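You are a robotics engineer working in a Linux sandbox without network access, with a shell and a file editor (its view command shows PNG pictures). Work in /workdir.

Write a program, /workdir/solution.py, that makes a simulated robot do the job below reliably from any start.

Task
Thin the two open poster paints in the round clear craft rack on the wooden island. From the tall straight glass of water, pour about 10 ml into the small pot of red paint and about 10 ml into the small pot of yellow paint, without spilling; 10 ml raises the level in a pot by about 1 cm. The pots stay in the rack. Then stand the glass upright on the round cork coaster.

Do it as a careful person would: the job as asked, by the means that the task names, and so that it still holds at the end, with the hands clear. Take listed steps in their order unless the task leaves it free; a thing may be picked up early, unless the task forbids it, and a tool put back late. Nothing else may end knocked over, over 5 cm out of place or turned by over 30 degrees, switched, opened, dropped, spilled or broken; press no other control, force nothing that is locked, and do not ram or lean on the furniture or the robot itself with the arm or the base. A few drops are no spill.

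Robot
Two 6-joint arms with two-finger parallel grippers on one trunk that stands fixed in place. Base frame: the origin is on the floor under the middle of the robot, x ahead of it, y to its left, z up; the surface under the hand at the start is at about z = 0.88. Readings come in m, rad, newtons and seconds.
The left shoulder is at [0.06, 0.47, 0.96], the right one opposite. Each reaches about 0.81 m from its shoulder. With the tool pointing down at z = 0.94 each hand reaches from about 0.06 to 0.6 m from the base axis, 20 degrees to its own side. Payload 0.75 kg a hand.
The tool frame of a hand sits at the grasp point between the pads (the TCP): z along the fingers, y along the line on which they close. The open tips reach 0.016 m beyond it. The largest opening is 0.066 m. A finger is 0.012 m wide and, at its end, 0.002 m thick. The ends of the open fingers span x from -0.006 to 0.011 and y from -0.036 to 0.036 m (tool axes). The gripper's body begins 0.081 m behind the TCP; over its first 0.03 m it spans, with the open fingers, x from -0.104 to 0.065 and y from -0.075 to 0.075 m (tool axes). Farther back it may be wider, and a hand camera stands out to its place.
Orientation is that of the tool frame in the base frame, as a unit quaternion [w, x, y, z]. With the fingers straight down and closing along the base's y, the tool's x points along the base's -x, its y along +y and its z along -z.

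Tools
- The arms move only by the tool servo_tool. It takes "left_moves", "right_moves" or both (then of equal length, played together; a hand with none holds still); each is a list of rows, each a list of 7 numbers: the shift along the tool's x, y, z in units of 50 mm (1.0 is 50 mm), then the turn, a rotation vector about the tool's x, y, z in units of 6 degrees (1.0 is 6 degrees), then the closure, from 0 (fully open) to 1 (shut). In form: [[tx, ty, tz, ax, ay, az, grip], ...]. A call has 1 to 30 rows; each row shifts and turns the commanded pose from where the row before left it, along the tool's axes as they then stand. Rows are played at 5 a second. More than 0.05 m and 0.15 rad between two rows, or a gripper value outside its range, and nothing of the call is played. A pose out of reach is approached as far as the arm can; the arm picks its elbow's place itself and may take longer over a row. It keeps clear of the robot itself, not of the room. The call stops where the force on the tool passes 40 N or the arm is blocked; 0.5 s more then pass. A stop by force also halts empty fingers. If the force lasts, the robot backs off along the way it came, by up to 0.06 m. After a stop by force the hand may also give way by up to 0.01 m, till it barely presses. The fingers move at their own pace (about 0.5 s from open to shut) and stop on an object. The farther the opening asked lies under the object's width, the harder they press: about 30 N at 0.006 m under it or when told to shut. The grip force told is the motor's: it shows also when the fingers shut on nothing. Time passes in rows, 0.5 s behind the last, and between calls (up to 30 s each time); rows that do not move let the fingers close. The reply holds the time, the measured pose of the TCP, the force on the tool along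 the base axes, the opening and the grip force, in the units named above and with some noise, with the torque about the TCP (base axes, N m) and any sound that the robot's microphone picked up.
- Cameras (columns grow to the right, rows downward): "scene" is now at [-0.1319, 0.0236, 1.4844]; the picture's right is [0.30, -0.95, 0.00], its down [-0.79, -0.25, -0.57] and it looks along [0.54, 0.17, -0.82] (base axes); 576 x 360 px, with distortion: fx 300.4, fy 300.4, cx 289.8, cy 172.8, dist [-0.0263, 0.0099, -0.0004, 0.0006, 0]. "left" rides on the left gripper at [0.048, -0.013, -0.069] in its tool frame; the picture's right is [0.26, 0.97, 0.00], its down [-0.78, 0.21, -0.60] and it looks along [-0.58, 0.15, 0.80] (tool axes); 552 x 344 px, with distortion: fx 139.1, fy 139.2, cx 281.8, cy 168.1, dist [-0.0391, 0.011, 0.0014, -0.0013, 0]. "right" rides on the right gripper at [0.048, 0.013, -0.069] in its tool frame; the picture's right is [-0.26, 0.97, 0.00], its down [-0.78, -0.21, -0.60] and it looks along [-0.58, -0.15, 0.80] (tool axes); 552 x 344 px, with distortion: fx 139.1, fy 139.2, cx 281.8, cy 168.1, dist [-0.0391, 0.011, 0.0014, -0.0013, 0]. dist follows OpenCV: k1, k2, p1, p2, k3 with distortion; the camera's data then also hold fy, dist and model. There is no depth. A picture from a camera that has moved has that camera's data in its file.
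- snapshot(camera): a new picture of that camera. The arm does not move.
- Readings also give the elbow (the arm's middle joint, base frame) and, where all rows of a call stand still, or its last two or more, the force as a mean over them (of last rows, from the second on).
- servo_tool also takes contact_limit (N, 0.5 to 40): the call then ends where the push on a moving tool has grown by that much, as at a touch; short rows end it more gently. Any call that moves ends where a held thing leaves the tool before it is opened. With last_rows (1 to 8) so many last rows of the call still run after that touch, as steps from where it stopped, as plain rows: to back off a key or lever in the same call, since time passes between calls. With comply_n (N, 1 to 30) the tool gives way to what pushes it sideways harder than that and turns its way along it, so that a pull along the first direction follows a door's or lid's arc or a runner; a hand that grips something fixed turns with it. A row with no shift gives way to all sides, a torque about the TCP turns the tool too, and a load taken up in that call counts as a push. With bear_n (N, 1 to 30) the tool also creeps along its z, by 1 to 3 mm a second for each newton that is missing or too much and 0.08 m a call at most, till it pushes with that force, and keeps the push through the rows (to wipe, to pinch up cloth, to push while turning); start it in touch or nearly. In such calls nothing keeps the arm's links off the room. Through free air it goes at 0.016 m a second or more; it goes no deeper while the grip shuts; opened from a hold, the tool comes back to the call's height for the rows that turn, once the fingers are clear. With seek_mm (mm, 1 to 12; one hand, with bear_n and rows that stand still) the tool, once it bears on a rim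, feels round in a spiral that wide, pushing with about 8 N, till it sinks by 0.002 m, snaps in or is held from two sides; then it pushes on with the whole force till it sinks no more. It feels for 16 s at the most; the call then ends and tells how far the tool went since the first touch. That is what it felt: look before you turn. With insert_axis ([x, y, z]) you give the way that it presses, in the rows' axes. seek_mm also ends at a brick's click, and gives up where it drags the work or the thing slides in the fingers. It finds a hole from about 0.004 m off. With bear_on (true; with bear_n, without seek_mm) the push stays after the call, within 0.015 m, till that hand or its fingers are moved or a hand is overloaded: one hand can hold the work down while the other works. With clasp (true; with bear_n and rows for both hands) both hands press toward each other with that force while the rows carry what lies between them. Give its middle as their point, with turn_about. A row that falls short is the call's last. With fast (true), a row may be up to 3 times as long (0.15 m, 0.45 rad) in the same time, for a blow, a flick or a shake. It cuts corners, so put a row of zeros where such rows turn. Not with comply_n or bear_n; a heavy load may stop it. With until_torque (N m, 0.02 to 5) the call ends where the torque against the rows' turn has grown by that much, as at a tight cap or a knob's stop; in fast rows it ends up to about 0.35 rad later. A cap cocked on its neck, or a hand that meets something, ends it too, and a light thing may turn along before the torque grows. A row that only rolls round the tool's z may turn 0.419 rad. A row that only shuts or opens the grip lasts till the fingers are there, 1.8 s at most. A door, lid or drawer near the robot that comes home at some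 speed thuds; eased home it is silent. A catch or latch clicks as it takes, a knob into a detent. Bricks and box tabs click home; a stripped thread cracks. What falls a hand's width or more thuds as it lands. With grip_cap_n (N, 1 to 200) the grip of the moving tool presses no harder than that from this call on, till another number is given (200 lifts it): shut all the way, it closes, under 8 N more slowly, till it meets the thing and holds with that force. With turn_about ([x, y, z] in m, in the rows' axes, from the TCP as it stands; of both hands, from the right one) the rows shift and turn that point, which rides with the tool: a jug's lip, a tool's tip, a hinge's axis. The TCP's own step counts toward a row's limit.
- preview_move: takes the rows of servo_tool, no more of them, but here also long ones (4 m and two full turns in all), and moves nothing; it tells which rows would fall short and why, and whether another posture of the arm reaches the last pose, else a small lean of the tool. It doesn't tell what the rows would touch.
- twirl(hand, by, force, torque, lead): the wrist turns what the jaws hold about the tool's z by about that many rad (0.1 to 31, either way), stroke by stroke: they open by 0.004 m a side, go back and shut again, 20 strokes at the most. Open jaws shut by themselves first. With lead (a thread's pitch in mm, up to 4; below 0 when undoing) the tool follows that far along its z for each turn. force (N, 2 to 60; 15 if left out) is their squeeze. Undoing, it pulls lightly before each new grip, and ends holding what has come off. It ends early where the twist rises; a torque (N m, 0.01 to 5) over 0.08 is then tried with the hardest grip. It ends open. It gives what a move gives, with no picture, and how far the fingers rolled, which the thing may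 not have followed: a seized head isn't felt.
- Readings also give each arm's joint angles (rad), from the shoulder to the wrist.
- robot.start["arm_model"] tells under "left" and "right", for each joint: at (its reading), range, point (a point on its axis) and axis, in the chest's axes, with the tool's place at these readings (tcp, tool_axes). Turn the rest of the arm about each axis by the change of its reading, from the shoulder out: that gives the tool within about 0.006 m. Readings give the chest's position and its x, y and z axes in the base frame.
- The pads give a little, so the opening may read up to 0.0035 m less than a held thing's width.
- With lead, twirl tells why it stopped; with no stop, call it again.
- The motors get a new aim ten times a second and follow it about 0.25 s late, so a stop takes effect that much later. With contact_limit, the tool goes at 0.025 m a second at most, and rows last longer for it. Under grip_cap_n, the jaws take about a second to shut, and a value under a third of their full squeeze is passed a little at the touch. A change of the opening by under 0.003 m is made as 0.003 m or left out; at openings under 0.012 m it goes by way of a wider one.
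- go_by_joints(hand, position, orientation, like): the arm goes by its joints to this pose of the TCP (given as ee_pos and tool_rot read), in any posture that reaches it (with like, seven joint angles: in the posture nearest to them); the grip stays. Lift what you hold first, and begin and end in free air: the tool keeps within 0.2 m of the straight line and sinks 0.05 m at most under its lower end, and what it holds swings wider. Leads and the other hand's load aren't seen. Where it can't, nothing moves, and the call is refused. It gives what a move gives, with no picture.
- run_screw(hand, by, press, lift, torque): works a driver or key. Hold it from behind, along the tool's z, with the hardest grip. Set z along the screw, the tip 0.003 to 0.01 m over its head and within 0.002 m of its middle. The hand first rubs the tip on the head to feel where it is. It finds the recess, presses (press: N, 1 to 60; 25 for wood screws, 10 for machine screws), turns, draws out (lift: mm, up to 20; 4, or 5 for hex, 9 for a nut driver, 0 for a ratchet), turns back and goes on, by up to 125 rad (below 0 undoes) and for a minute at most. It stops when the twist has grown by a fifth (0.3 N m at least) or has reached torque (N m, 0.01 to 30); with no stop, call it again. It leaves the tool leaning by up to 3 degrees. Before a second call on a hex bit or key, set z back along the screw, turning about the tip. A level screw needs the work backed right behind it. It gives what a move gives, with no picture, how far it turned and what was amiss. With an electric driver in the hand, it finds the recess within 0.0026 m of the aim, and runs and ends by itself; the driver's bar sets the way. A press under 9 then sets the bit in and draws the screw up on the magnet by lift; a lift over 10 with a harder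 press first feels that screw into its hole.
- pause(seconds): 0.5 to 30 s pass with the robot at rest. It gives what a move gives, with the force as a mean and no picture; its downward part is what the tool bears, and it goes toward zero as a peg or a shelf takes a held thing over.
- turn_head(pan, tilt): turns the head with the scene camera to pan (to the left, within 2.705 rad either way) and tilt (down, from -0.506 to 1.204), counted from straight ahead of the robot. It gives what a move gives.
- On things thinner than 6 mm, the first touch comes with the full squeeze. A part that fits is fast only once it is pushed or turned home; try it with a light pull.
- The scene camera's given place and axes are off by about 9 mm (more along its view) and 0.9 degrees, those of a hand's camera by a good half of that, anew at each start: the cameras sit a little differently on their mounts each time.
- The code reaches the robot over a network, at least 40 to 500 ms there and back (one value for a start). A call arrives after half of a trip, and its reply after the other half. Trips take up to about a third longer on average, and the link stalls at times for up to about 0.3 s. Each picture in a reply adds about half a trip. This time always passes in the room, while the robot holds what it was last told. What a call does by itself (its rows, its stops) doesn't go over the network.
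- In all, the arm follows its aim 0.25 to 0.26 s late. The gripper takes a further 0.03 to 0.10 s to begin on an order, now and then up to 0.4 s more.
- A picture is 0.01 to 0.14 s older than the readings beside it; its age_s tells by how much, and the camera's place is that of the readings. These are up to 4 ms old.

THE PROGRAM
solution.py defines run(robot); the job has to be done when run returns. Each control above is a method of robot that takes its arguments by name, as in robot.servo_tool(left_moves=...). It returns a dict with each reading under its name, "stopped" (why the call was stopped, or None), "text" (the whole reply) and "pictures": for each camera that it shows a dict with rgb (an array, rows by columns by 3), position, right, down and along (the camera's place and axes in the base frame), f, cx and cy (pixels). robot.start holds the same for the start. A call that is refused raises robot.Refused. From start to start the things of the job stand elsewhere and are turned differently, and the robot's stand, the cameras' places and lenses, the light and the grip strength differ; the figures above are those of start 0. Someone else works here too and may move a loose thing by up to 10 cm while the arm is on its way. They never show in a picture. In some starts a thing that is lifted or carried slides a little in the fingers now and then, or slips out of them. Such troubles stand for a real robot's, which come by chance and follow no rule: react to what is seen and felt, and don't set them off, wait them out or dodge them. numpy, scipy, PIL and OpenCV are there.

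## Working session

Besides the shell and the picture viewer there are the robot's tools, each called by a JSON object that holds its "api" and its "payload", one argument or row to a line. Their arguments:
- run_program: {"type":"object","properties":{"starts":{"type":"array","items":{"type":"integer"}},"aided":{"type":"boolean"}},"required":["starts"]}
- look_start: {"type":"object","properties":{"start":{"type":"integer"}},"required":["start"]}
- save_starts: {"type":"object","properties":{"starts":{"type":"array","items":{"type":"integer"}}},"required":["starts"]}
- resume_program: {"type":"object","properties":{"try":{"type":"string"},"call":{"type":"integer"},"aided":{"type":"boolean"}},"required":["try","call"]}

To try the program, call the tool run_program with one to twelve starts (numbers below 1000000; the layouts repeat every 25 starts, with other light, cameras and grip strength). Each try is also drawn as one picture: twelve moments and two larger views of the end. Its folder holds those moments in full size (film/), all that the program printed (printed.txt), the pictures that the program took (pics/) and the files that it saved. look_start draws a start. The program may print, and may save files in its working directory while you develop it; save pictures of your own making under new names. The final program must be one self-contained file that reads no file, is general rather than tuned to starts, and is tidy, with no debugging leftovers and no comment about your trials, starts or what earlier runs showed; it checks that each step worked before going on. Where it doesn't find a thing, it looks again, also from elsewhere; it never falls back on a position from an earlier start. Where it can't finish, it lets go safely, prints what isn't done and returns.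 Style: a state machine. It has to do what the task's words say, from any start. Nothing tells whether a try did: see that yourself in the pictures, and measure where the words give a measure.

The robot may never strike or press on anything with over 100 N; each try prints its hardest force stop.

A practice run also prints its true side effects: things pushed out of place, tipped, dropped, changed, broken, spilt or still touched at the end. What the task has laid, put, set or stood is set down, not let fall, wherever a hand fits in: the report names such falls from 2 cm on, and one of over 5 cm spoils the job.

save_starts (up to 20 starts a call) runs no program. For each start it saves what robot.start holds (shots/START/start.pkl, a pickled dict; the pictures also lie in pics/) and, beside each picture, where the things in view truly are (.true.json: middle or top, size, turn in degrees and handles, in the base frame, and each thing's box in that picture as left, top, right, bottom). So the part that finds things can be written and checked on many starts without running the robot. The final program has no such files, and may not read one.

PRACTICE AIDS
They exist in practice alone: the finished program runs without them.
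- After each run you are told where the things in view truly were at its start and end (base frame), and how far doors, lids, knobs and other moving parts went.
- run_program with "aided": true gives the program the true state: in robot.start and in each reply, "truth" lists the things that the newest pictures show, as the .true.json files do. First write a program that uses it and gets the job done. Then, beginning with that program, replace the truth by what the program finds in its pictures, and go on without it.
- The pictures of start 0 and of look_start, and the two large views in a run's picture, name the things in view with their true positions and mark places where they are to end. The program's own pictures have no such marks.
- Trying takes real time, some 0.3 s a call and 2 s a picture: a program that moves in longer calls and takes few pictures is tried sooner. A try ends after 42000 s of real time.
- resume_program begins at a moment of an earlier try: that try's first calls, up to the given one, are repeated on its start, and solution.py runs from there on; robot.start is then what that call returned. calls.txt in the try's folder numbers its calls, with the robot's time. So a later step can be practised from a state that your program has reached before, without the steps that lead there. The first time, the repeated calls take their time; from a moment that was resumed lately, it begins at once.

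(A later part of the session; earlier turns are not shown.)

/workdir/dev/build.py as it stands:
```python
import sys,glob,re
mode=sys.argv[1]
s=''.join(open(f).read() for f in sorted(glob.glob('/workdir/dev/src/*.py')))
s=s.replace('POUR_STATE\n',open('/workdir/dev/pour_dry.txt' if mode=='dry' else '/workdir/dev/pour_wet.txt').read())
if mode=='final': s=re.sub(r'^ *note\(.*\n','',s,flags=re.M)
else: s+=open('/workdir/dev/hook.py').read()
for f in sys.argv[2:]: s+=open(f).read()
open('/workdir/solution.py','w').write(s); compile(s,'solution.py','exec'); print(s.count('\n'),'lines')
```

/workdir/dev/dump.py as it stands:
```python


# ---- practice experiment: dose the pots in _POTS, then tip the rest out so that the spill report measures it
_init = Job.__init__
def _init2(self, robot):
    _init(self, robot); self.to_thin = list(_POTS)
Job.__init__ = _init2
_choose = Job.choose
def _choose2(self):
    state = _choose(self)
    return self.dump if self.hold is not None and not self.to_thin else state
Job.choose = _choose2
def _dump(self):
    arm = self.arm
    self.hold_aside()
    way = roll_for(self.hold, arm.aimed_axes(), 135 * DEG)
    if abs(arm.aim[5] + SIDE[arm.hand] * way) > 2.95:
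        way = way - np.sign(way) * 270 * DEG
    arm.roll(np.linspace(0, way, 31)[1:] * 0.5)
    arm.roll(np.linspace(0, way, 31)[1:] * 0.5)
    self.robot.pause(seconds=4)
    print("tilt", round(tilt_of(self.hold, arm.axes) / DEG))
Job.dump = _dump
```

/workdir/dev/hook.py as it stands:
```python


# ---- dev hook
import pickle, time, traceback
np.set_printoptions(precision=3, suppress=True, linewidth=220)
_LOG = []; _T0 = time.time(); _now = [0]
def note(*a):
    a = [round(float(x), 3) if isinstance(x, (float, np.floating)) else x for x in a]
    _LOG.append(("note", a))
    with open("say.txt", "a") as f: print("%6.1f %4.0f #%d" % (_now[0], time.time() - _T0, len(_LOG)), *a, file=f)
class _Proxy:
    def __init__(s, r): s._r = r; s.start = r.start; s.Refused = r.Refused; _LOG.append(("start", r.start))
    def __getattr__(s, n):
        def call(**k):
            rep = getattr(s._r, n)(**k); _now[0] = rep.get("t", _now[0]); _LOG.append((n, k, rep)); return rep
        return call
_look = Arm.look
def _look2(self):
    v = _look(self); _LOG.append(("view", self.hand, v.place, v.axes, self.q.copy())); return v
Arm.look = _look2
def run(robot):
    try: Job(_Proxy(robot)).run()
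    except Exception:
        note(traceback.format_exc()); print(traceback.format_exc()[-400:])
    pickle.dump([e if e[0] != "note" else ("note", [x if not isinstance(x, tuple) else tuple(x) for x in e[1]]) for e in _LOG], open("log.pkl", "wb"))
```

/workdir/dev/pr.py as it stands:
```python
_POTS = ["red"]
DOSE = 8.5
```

{"api": "run_program", "payload": {
  "starts": [141,142,143,144,145,146,147,149,152,155,156,181],
  "aided": true
}}

```text
start 141: the program ran to its end; ended at 68 s after 27 calls; force stops 0; side effects: highball tipped; spilled 87 ml or g; highball is still touched; something was spilt; picture: runs/029_start141/film.png
truly, at the start (base frame, m): tall glass middle [0.36, -0.232, 0.955], turned -8.0 degrees; poster paint pot middle [0.432, 0.108, 0.92], turned -90.0 degrees; poster paint pot middle [0.447, -0.03, 0.92], turned -90.0 degrees; coaster middle [0.714, -0.278, 0.883], turned -136.0 degrees; paint pot lid middle [0.35, 0.31, 0.886], turned -90.0 degrees; art brush middle [0.519, -0.067, 0.967], turned -90.0 degrees; paint pot lid middle [0.423, 0.013, 0.951], turned -90.0 degrees; wooden craft stick middle [0.497, -0.023, 0.983], turned -90.0 degrees; paint pot lid middle [0.35, 0.25, 0.886], turned -90.0 degrees; wooden craft stick middle [0.508, -0.024, 0.983], turned -90.0 degrees; wooden craft stick middle [0.519, -0.025, 0.984], turned -90.0 degrees; wooden craft stick middle [0.53, -0.025, 0.984], turned -90.0 degrees; poster paint pot middle [0.423, 0.013, 0.92], turned -90.0 degrees; paint pot lid middle [0.464, 0.03, 0.951], turned -90.0 degrees; paint pot lid middle [0.416, 0.06, 0.951], turned -90.0 degrees; poster paint pot middle [0.464, 0.03, 0.92], turned -90.0 degrees
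truly, at the end (base frame, m): tall glass middle [0.438, -0.494, 1.196], turned 170.0 degrees; poster paint pot middle [0.432, 0.108, 0.92], turned -90.0 degrees; poster paint pot middle [0.447, -0.03, 0.92], turned -90.0 degrees; coaster middle [0.714, -0.278, 0.883], turned -136.0 degrees; paint pot lid middle [0.35, 0.31, 0.886], turned -90.0 degrees; paint pot lid middle [0.35, 0.25, 0.886], turned -90.0 degrees; glue cap middle [0.518, 0.138, 1.029], turned -90.0 degrees
tilt 123

start 142: the program ran to its end; ended at 80 s after 29 calls; force stops 0; side effects: highball tipped; spilled 108 ml or g; highball is still touched; something was spilt; picture: runs/029_start142/film.png
truly, at the start (base frame, m): tall glass middle [0.349, -0.183, 0.955], turned 106.0 degrees; poster paint pot middle [0.374, 0.215, 0.92], turned 1.0 degrees; poster paint pot middle [0.36, 0.07, 0.92], turned -90.0 degrees; coaster middle [0.5, -0.088, 0.883], turned -95.0 degrees; paint pot lid middle [0.329, 0.16, 0.951], turned -90.0 degrees; paint pot lid middle [0.336, 0.113, 0.951], turned -90.0 degrees; glue cap middle [0.437, 0.17, 1.029], turned -90.0 degrees; paint pot lid middle [0.378, 0.13, 0.951], turned -90.0 degrees; wooden craft stick middle [0.41, 0.077, 0.983], turned -90.0 degrees; glue cap middle [0.431, 0.238, 1.029], turned -90.0 degrees; wooden craft stick middle [0.421, 0.076, 0.983], turned -90.0 degrees; glue cap middle [0.467, 0.131, 1.023], turned -90.0 degrees; wooden craft stick middle [0.432, 0.075, 0.984], turned -90.0 degrees; poster paint pot middle [0.329, 0.16, 0.92], turned -90.0 degrees; poster paint pot middle [0.336, 0.113, 0.92], turned -90.0 degrees; art brush middle [0.432, 0.033, 0.967], turned -90.0 degrees
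truly, at the end (base frame, m): tall glass middle [0.44, -0.498, 1.191], turned 48.0 degrees; poster paint pot middle [0.374, 0.215, 0.92], turned 1.0 degrees; poster paint pot middle [0.36, 0.07, 0.92], turned -90.0 degrees; coaster middle [0.5, -0.088, 0.883], turned -95.0 degrees; glue cap middle [0.431, 0.238, 1.029], turned -90.0 degrees; paint pot lid middle [0.35, 0.41, 0.886], turned -90.0 degrees; paint pot lid middle [0.35, 0.35, 0.886], turned -90.0 degrees; glue cap middle [0.437, 0.17, 1.029], turned -90.0 degrees; craft glue bottle middle [0.431, 0.238, 0.954], turned -90.0 degrees; glue cap middle [0.467, 0.131, 1.023], turned -90.0 degrees; paint pot lid middle [0.329, 0.16, 0.951], turned -90.0 degrees; tacky glue bottle middle [0.437, 0.17, 0.956], turned -90.0 degrees
tilt 123

start 143: the program ran to its end; ended at 65 s after 28 calls; force stops 0; side effects: highball tipped; spilled 106 ml or g; highball is still touched; something was spilt; picture: runs/029_start143/film.png
truly, at the start (base frame, m): tall glass middle [0.361, -0.31, 0.955], turned 104.0 degrees; poster paint pot middle [0.378, 0.015, 0.92], turned -90.0 degrees; poster paint pot middle [0.393, -0.123, 0.92], turned -90.0 degrees; coaster middle [0.6, -0.347, 0.883], turned -179.0 degrees; art brush middle [0.465, -0.16, 0.967], turned -90.0 degrees; wooden craft stick middle [0.443, -0.116, 0.983], turned -90.0 degrees; wooden craft stick middle [0.454, -0.117, 0.983], turned -90.0 degrees; wooden craft stick middle [0.465, -0.118, 0.984], turned -90.0 degrees; wooden craft stick middle [0.476, -0.118, 0.984], turned -90.0 degrees; paint pot lid middle [0.369, -0.08, 0.951], turned -90.0 degrees; paint pot lid middle [0.41, -0.063, 0.951], turned -90.0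 degrees; poster paint pot middle [0.369, -0.08, 0.92], turned -90.0 degrees; paint pot lid middle [0.35, 0.31, 0.886], turned -90.0 degrees; glue cap middle [0.5, -0.062, 1.023], turned -90.0 degrees; paint pot lid middle [0.362, -0.033, 0.951], turned -90.0 degrees; green pencil middle [0.51, -0.1, 0.971], turned -90.0 degrees
truly, at the end (base frame, m): tall glass middle [0.443, -0.486, 1.189], turned 48.0 degrees; poster paint pot middle [0.378, 0.015, 0.92], turned -90.0 degrees; poster paint pot middle [0.393, -0.123, 0.92], turned -90.0 degrees; coaster middle [0.6, -0.347, 0.883], turned -179.0 degrees; art brush middle [0.465, -0.16, 0.967], turned -90.0 degrees; paint pot lid middle [0.35, 0.31, 0.886], turned -90.0 degrees; wooden craft stick middle [0.454, -0.117, 0.983], turned -90.0 degrees; wooden craft stick middle [0.465, -0.118, 0.984], turned -90.0 degrees; wooden craft stick middle [0.443, -0.116, 0.983], turned -90.0 degrees; wooden craft stick middle [0.476, -0.118, 0.984], turned -90.0 degrees; paint pot lid middle [0.35, 0.25, 0.886], turned -90.0 degrees; green pencil middle [0.524, -0.105, 0.968], turned -90.0 degrees; green pencil middle [0.51, -0.1, 0.971], turned -90.0 degrees; glue cap middle [0.5, -0.062, 1.023], turned -90.0 degrees; champagne flute middle [0.798, -0.269, 1.023], turned -90.0 degrees; paint pot lid middle [0.369, -0.08, 0.951], turned -90.0 degrees
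tilt 122

start 144: the program ran to its end; ended at 67 s after 28 calls; force stops 0; side effects: highball tipped; spilled 116 ml or g; highball is still touched; something was spilt; picture: runs/029_start144/film.png
truly, at the start (base frame, m): tall glass middle [0.362, -0.16, 0.955], turned 89.0 degrees; poster paint pot middle [0.438, 0.058, 0.92], turned -90.0 degrees; poster paint pot middle [0.453, -0.08, 0.92], turned -90.0 degrees; coaster middle [0.63, -0.269, 0.883], turned -96.0 degrees; paint pot lid middle [0.429, -0.037, 0.951], turned -90.0 degrees; wooden craft stick middle [0.503, -0.073, 0.983], turned -90.0 degrees; art brush middle [0.525, -0.117, 0.967], turned -90.0 degrees; wooden craft stick middle [0.514, -0.074, 0.983], turned -90.0 degrees; wooden craft stick middle [0.525, -0.075, 0.984], turned -90.0 degrees; paint pot lid middle [0.422, 0.01, 0.951], turned -90.0 degrees; poster paint pot middle [0.429, -0.037, 0.92], turned -90.0 degrees; paint pot lid middle [0.47, -0.02, 0.951], turned -90.0 degrees; wooden craft stick middle [0.536, -0.075, 0.984], turned -90.0 degrees; poster paint pot middle [0.422, 0.01, 0.92], turned -90.0 degrees; poster paint pot middle [0.47, -0.02, 0.92], turned -90.0 degrees; glue cap middle [0.53, 0.02, 1.029], turned -90.0 degrees
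truly, at the end (base frame, m): tall glass middle [0.441, -0.488, 1.186], turned 60.0 degrees; poster paint pot middle [0.438, 0.058, 0.92], turned -90.0 degrees; poster paint pot middle [0.453, -0.08, 0.92], turned -90.0 degrees; coaster middle [0.63, -0.269, 0.883], turned -96.0 degrees; art brush middle [0.525, -0.117, 0.967], turned -90.0 degrees; paint pot lid middle [0.3, 0.26, 0.886], turned -90.0 degrees; wooden craft stick middle [0.503, -0.073, 0.983], turned -90.0 degrees; wooden craft stick middle [0.514, -0.074, 0.983], turned -90.0 degrees; wooden craft stick middle [0.525, -0.075, 0.984], turned -90.0 degrees
tilt 124

start 145: the program ran to its end; ended at 182 s after 91 calls; force stops 0; side effects: highball tipped; spilled 95 ml or g; highball is still touched; something was spilt; picture: runs/029_start145/film.png
truly, at the start (base frame, m): tall glass middle [0.345, -0.248, 0.955], turned -131.0 degrees; poster paint pot middle [0.378, 0.039, 0.92], turned -90.0 degrees; poster paint pot middle [0.393, -0.099, 0.92], turned -90.0 degrees; coaster middle [0.617, -0.313, 0.883], turned 11.0 degrees; art brush middle [0.465, -0.136, 0.967], turned -90.0 degrees; wooden craft stick middle [0.443, -0.092, 0.983], turned -90.0 degrees; wooden craft stick middle [0.454, -0.093, 0.983], turned -90.0 degrees; wooden craft stick middle [0.465, -0.094, 0.984], turned -90.0 degrees; wooden craft stick middle [0.476, -0.094, 0.984], turned -90.0 degrees; paint pot lid middle [0.35, 0.31, 0.886], turned -90.0 degrees; paint pot lid middle [0.369, -0.056, 0.951], turned -90.0 degrees; paint pot lid middle [0.41, -0.039, 0.951], turned -90.0 degrees; poster paint pot middle [0.369, -0.056, 0.92], turned -90.0 degrees; paint pot lid middle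 [0.35, 0.25, 0.886], turned -90.0 degrees; green pencil middle [0.51, -0.076, 0.971], turned -90.0 degrees; glue cap middle [0.5, -0.038, 1.023], turned -90.0 degrees
truly, at the end (base frame, m): tall glass middle [0.437, -0.512, 1.2], turned -110.0 degrees; poster paint pot middle [0.378, 0.039, 0.92], turned -90.0 degrees; poster paint pot middle [0.393, -0.099, 0.92], turned -90.0 degrees; coaster middle [0.617, -0.313, 0.883], turned 11.0 degrees; paint pot lid middle [0.35, 0.31, 0.886], turned -90.0 degrees; art brush middle [0.465, -0.136, 0.967], turned -90.0 degrees; paint pot lid middle [0.35, 0.25, 0.886], turned -90.0 degrees; wooden craft stick middle [0.454, -0.093, 0.983], turned -90.0 degrees; wooden craft stick middle [0.465, -0.094, 0.984], turned -90.0 degrees; wooden craft stick middle [0.443, -0.092, 0.983], turned -90.0 degrees; wooden craft stick middle [0.476, -0.094, 0.984], turned -90.0 degrees
The glass slid in the fingers and is put back.
take: the right arm was stopped: stopped in row 9 (right hand): the held thing left the tool; the commanded pose is now the measured one
recover: the glass is not in the fingers
tilt 122

start 146: the program ran to its end; ended at 79 s after 29 calls; force stops 0; side effects: highball tipped; spilled 113 ml or g; highball is still touched; something was spilt; picture: runs/029_start146/film.png
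truly, at the start (base frame, m): tall glass middle [0.494, -0.047, 0.955], turned -68.0 degrees; poster paint pot middle [0.328, 0.208, 0.92], turned -90.0 degrees; poster paint pot middle [0.343, 0.07, 0.92], turned -90.0 degrees; coaster middle [0.499, -0.172, 0.883], turned 44.0 degrees; paint pot lid middle [0.319, 0.113, 0.951], turned -90.0 degrees; paint pot lid middle [0.312, 0.16, 0.951], turned -90.0 degrees; glue cap middle [0.42, 0.17, 1.029], turned -90.0 degrees; wooden craft stick middle [0.393, 0.077, 0.983], turned -90.0 degrees; paint pot lid middle [0.36, 0.13, 0.951], turned -90.0 degrees; wooden craft stick middle [0.404, 0.076, 0.983], turned -90.0 degrees; glue cap middle [0.414, 0.238, 1.029], turned -90.0 degrees; glue cap middle [0.45, 0.131, 1.023], turned -90.0 degrees; wooden craft stick middle [0.415, 0.075, 0.984], turned -90.0 degrees; wooden craft stick middle [0.426, 0.075, 0.984], turned -90.0 degrees; poster paint pot middle [0.319, 0.113, 0.92], turned -90.0 degrees; poster paint pot middle [0.312, 0.16, 0.92], turned -90.0 degrees
truly, at the end (base frame, m): tall glass middle [0.447, -0.479, 1.185], turned -152.0 degrees; poster paint pot middle [0.328, 0.208, 0.92], turned -90.0 degrees; poster paint pot middle [0.343, 0.07, 0.92], turned -90.0 degrees; coaster middle [0.499, -0.172, 0.883], turned 44.0 degrees; glue cap middle [0.414, 0.238, 1.029], turned -90.0 degrees; paint pot lid middle [0.35, 0.41, 0.886], turned -90.0 degrees; paint pot lid middle [0.35, 0.35, 0.886], turned -90.0 degrees; glue cap middle [0.42, 0.17, 1.029], turned -90.0 degrees; craft glue bottle middle [0.414, 0.238, 0.954], turned -90.0 degrees; glue cap middle [0.45, 0.131, 1.023], turned -90.0 degrees; tacky glue bottle middle [0.42, 0.17, 0.956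], turned -90.0 degrees; paint pot lid middle [0.312, 0.16, 0.951], turned -90.0 degrees
truly, parts that move: craft turntable turns from 0 (shut) to 360 (open) degrees: -0 at the start, -0 to -0 on the way, -0 at the end
tilt 123

start 147: the program ran to its end; ended at 83 s after 31 calls; force stops 0; side effects: highball tipped; spilled 108 ml or g; highball is still touched; something was spilt; picture: runs/029_start147/film.png
truly, at the start (base frame, m): tall glass middle [0.309, -0.003, 0.955], turned 34.0 degrees; poster paint pot middle [0.241, 0.258, 0.92], turned -90.0 degrees; poster paint pot middle [0.256, 0.12, 0.92], turned -90.0 degrees; coaster middle [0.402, -0.189, 0.883], turned 122.0 degrees; wooden craft stick middle [0.306, 0.127, 0.983], turned -90.0 degrees; glue cap middle [0.333, 0.22, 1.029], turned -90.0 degrees; wooden craft stick middle [0.317, 0.126, 0.983], turned -90.0 degrees; glue cap middle [0.363, 0.181, 1.023], turned -90.0 degrees; wooden craft stick middle [0.328, 0.125, 0.984], turned -90.0 degrees; wooden craft stick middle [0.339, 0.125, 0.984], turned -90.0 degrees; art brush middle [0.328, 0.083, 0.967], turned -90.0 degrees; paint pot lid middle [0.232, 0.163, 0.951], turned -90.0 degrees; paint pot lid middle [0.274, 0.18, 0.951], turned -90.0 degrees; paint pot lid middle [0.225, 0.21, 0.951], turned -90.0 degrees; glue cap middle [0.327, 0.288, 1.029], turned -90.0 degrees; green pencil middle [0.373, 0.143, 0.971], turned -90.0 degrees
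truly, at the end (base frame, m): tall glass middle [0.449, -0.492, 1.191], turned 96.0 degrees; poster paint pot middle [0.241, 0.258, 0.92], turned -90.0 degrees; poster paint pot middle [0.256, 0.12, 0.92], turned -90.0 degrees; coaster middle [0.402, -0.189, 0.883], turned 122.0 degrees; glue cap middle [0.327, 0.288, 1.029], turned -90.0 degrees; glue cap middle [0.333, 0.22, 1.029], turned -90.0 degrees; craft glue bottle middle [0.327, 0.288, 0.954], turned -90.0 degrees; paint pot lid middle [0.35, 0.46, 0.886], turned -90.0 degrees; paint pot lid middle [0.35, 0.4, 0.886], turned -90.0 degrees; glue cap middle [0.363, 0.181, 1.023], turned -90.0 degrees; tacky glue bottle middle [0.333, 0.22, 0.956], turned -90.0 degrees; paint pot lid middle [0.225, 0.21, 0.951], turned -90.0 degrees; paper glue bottle middle [0.363, 0.181, 0.953], turned -90.0 degrees; paint pot lid middle [0.274, 0.18, 0.951], turned -90.0 degrees; craft turntable middle [0.347, 0.194, 0.928], turned to -0.0 degrees (shut 0.0, open 360.0); green pencil middle [0.373, 0.143, 0.971], turned -90.0 degrees
truly, parts that move: craft turntable turns from 0 (shut) to 360 (open) degrees: -0 at the start, -0 to -0 on the way, -0 at the end
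tilt 116

start 149: the program ran to its end; ended at 79 s after 29 calls; force stops 0; side effects: highball tipped; spilled 99 ml or g; highball is still touched; something was spilt; picture: runs/029_start149/film.png
truly, at the start (base frame, m): tall glass middle [0.441, -0.027, 0.955], turned 92.0 degrees; poster paint pot middle [0.486, 0.269, 0.92], turned -82.0 degrees; poster paint pot middle [0.474, 0.12, 0.92], turned -90.0 degrees; coaster middle [0.469, -0.15, 0.883], turned 43.0 degrees; paint pot lid middle [0.443, 0.21, 0.951], turned -90.0 degrees; paint pot lid middle [0.45, 0.163, 0.951], turned -90.0 degrees; poster paint pot middle [0.443, 0.21, 0.92], turned -90.0 degrees; paint pot lid middle [0.491, 0.18, 0.951], turned -90.0 degrees; poster paint pot middle [0.45, 0.163, 0.92], turned -90.0 degrees; glue cap middle [0.551, 0.22, 1.029], turned -90.0 degrees; wooden craft stick middle [0.524, 0.127, 0.983], turned -90.0 degrees; glue cap middle [0.545, 0.288, 1.029], turned -90.0 degrees; wooden craft stick middle [0.535, 0.126, 0.983], turned -90.0 degrees; poster paint pot middle [0.491, 0.18, 0.92], turned -90.0 degrees; wooden craft stick middle [0.546, 0.125, 0.984], turned -90.0 degrees; glue cap middle [0.581, 0.181, 1.023], turned -90.0 degrees
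truly, at the end (base frame, m): tall glass middle [0.441, -0.479, 1.179], turned 61.0 degrees; poster paint pot middle [0.486, 0.269, 0.92], turned -82.0 degrees; poster paint pot middle [0.474, 0.12, 0.92], turned -90.0 degrees; coaster middle [0.469, -0.15, 0.883], turned 43.0 degrees; glue cap middle [0.545, 0.288, 1.029], turned -90.0 degrees; paint pot lid middle [0.35, 0.46, 0.886], turned -90.0 degrees; paint pot lid middle [0.35, 0.4, 0.886], turned -90.0 degrees; glue cap middle [0.551, 0.22, 1.029], turned -90.0 degrees; craft glue bottle middle [0.545, 0.288, 0.954], turned -90.0 degrees; paint pot lid middle [0.443, 0.21, 0.951], turned -90.0 degrees; poster paint pot middle [0.443, 0.21, 0.92], turned -90.0 degrees; glue cap middle [0.581, 0.181, 1.023], turned -90.0 degrees; tacky glue bottle middle [0.551, 0.22, 0.956], turned -90.0 degrees; paint pot lid middle [0.491, 0.18, 0.951], turned -90.0 degrees; paint pot lid middle [0.45, 0.163, 0.951], turned -90.0 degrees
tilt 125

start 152: the program ran to its end; ended at 72 s after 29 calls; force stops 0; side effects: highball tipped; spilled 97 ml or g; highball is still touched; something was spilt; picture: runs/029_start152/film.png
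truly, at the start (base frame, m): tall glass middle [0.389, 0.021, 0.955], turned -131.0 degrees; poster paint pot middle [0.414, 0.268, 0.92], turned 80.0 degrees; poster paint pot middle [0.412, 0.12, 0.92], turned -90.0 degrees; coaster middle [0.584, -0.081, 0.883], turned -68.0 degrees; paint pot lid middle [0.381, 0.21, 0.951], turned -90.0 degrees; paint pot lid middle [0.388, 0.163, 0.951], turned -90.0 degrees; glue cap middle [0.483, 0.288, 1.029], turned -90.0 degrees; glue cap middle [0.489, 0.22, 1.029], turned -90.0 degrees; paint pot lid middle [0.429, 0.18, 0.951], turned -90.0 degrees; poster paint pot middle [0.381, 0.21, 0.92], turned -90.0 degrees; poster paint pot middle [0.388, 0.163, 0.92], turned -90.0 degrees; wooden craft stick middle [0.462, 0.127, 0.983], turned -90.0 degrees; wooden craft stick middle [0.473, 0.126, 0.983], turned -90.0 degrees; glue cap middle [0.519, 0.181, 1.023], turned -90.0 degrees; poster paint pot middle [0.429, 0.18, 0.92], turned -90.0 degrees; wooden craft stick middle [0.484, 0.125, 0.984], turned -90.0 degrees
truly, at the end (base frame, m): tall glass middle [0.445, -0.476, 1.185], turned -90.0 degrees; poster paint pot middle [0.414, 0.268, 0.92], turned 80.0 degrees; poster paint pot middle [0.412, 0.12, 0.92], turned -90.0 degrees; coaster middle [0.584, -0.081, 0.883], turned -68.0 degrees; glue cap middle [0.483, 0.288, 1.029], turned -90.0 degrees; glue cap middle [0.489, 0.22, 1.029], turned -90.0 degrees; paint pot lid middle [0.45, 0.46, 0.886], turned -90.0 degrees; paint pot lid middle [0.45, 0.4, 0.886], turned -90.0 degrees; craft glue bottle middle [0.483, 0.288, 0.954], turned -90.0 degrees; paint pot lid middle [0.381, 0.21, 0.951], turned -90.0 degrees; glue cap middle [0.519, 0.181, 1.023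], turned -90.0 degrees; tacky glue bottle middle [0.489, 0.22, 0.956], turned -90.0 degrees; paint pot lid middle [0.429, 0.18, 0.951], turned -90.0 degrees; poster paint pot middle [0.381, 0.21, 0.92], turned -90.0 degrees; paint pot lid middle [0.388, 0.163, 0.951], turned -90.0 degrees; wooden craft stick middle [0.462, 0.127, 0.983], turned -90.0 degrees
truly, parts that move: craft turntable turns from 0 (shut) to 360 (open) degrees: -0 at the start, -0 to -0 on the way, -0 at the end
tilt 122

start 155: the program ran to its end; ended at 79 s after 27 calls; force stops 0; side effects: highball tipped; spilled 106 ml or g; highball is still touched; something was spilt; picture: runs/029_start155/film.png
truly, at the start (base frame, m): tall glass middle [0.327, -0.089, 0.955], turned -71.0 degrees; poster paint pot middle [0.378, 0.169, 0.92], turned -90.0 degrees; poster paint pot middle [0.393, 0.031, 0.92], turned -90.0 degrees; coaster middle [0.586, -0.15, 0.883], turned -67.0 degrees; paint pot lid middle [0.362, 0.121, 0.951], turned -90.0 degrees; paint pot lid middle [0.369, 0.074, 0.951], turned -90.0 degrees; glue cap middle [0.47, 0.131, 1.029], turned -90.0 degrees; paint pot lid middle [0.411, 0.091, 0.951], turned -90.0 degrees; glue cap middle [0.464, 0.199, 1.029], turned -90.0 degrees; poster paint pot middle [0.362, 0.121, 0.92], turned -90.0 degrees; wooden craft stick middle [0.443, 0.038, 0.983], turned -90.0 degrees; poster paint pot middle [0.369, 0.074, 0.92], turned -90.0 degrees; wooden craft stick middle [0.454, 0.037, 0.983], turned -90.0 degrees; glue cap middle [0.5, 0.092, 1.023], turned -90.0 degrees; wooden craft stick middle [0.465, 0.036, 0.984], turned -90.0 degrees; poster paint pot middle [0.411, 0.091, 0.92], turned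 -90.0 degrees
truly, at the end (base frame, m): tall glass middle [0.435, -0.483, 1.183], turned -126.0 degrees; poster paint pot middle [0.378, 0.169, 0.92], turned -90.0 degrees; poster paint pot middle [0.393, 0.031, 0.92], turned -90.0 degrees; coaster middle [0.586, -0.15, 0.883], turned -67.0 degrees; paint pot lid middle [0.35, 0.45, 0.886], turned -90.0 degrees; paint pot lid middle [0.35, 0.51, 0.886], turned -90.0 degrees; glue cap middle [0.464, 0.199, 1.029], turned -90.0 degrees; craft glue bottle middle [0.464, 0.199, 0.954], turned -90.0 degrees; glue cap middle [0.47, 0.131, 1.029], turned -90.0 degrees
tilt 123

start 156: the program ran to its end; ended at 76 s after 31 calls; force stops 0; side effects: highball tipped; spilled 91 ml or g; highball is still touched; something was spilt; picture: runs/029_start156/film.png
truly, at the start (base frame, m): tall glass middle [0.591, -0.107, 0.955], turned -136.0 degrees; poster paint pot middle [0.45, 0.158, 0.92], turned -90.0 degrees; poster paint pot middle [0.465, 0.02, 0.92], turned -90.0 degrees; coaster middle [0.546, -0.25, 0.883], turned 37.0 degrees; paint pot lid middle [0.434, 0.11, 0.951], turned -90.0 degrees; paint pot lid middle [0.441, 0.063, 0.951], turned -90.0 degrees; poster paint pot middle [0.434, 0.11, 0.92], turned -90.0 degrees; paint pot lid middle [0.483, 0.08, 0.951], turned -90.0 degrees; poster paint pot middle [0.441, 0.063, 0.92], turned -90.0 degrees; glue cap middle [0.542, 0.12, 1.029], turned -90.0 degrees; glue cap middle [0.536, 0.188, 1.029], turned -90.0 degrees; wooden craft stick middle [0.515, 0.027, 0.983], turned -90.0 degrees; wooden craft stick middle [0.526, 0.026, 0.983], turned -90.0 degrees; poster paint pot middle [0.483, 0.08, 0.92], turned -90.0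 degrees; wooden craft stick middle [0.537, 0.025, 0.984], turned -90.0 degrees; glue cap middle [0.572, 0.081, 1.023], turned -90.0 degrees
truly, at the end (base frame, m): tall glass middle [0.445, -0.487, 1.181], turned -116.0 degrees; poster paint pot middle [0.45, 0.158, 0.92], turned -90.0 degrees; poster paint pot middle [0.465, 0.02, 0.92], turned -90.0 degrees; coaster middle [0.546, -0.25, 0.883], turned 37.0 degrees; paint pot lid middle [0.5, 0.36, 0.886], turned -90.0 degrees; glue cap middle [0.536, 0.188, 1.029], turned -90.0 degrees; paint pot lid middle [0.5, 0.3, 0.886], turned -90.0 degrees
truly, parts that move: craft turntable turns from 0 (shut) to 360 (open) degrees: -0 at the start, -0 to -0 on the way, -0 at the end
tilt 123

start 181: the program ran to its end; ended at 74 s after 28 calls; force stops 0; side effects: highball tipped; spilled 104 ml or g; highball is still touched; something was spilt; picture: runs/029_start181/film.png
truly, at the start (base frame, m): tall glass middle [0.591, -0.107, 0.955], turned -136.0 degrees; poster paint pot middle [0.45, 0.158, 0.92], turned -90.0 degrees; poster paint pot middle [0.465, 0.02, 0.92], turned -90.0 degrees; coaster middle [0.546, -0.25, 0.883], turned 37.0 degrees; paint pot lid middle [0.434, 0.11, 0.951], turned -90.0 degrees; paint pot lid middle [0.441, 0.063, 0.951], turned -90.0 degrees; poster paint pot middle [0.434, 0.11, 0.92], turned -90.0 degrees; paint pot lid middle [0.482, 0.08, 0.951], turned -90.0 degrees; poster paint pot middle [0.441, 0.063, 0.92], turned -90.0 degrees; glue cap middle [0.542, 0.12, 1.029], turned -90.0 degrees; glue cap middle [0.536, 0.188, 1.029], turned -90.0 degrees; wooden craft stick middle [0.515, 0.027, 0.983], turned -90.0 degrees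; poster paint pot middle [0.482, 0.08, 0.92], turned -90.0 degrees; wooden craft stick middle [0.526, 0.026, 0.983], turned -90.0 degrees; wooden craft stick middle [0.537, 0.025, 0.984], turned -90.0 degrees; glue cap middle [0.572, 0.081, 1.023], turned -90.0 degrees
truly, at the end (base frame, m): tall glass middle [0.446, -0.487, 1.19], turned -117.0 degrees; poster paint pot middle [0.45, 0.158, 0.92], turned -90.0 degrees; poster paint pot middle [0.465, 0.02, 0.92], turned -90.0 degrees; coaster middle [0.546, -0.25, 0.883], turned 37.0 degrees; paint pot lid middle [0.5, 0.36, 0.886], turned -90.0 degrees; glue cap middle [0.536, 0.188, 1.029], turned -90.0 degrees; paint pot lid middle [0.5, 0.3, 0.886], turned -90.0 degrees
truly, parts that move: craft turntable turns from 0 (shut) to 360 (open) degrees: -0 at the start, -0 to -0 on the way, -0 at the end
tilt 124
```

```bash
cd /workdir/dev && cat > truthml.py <<'EOF'
FULL={141:87,142:108,143:106,144:116,145:95,146:113,147:108,149:99,152:97,155:106,156:91,181:104}
REST={}
EOF
python build.py wet dump.py pr.py
```

```text
1787 lines
```

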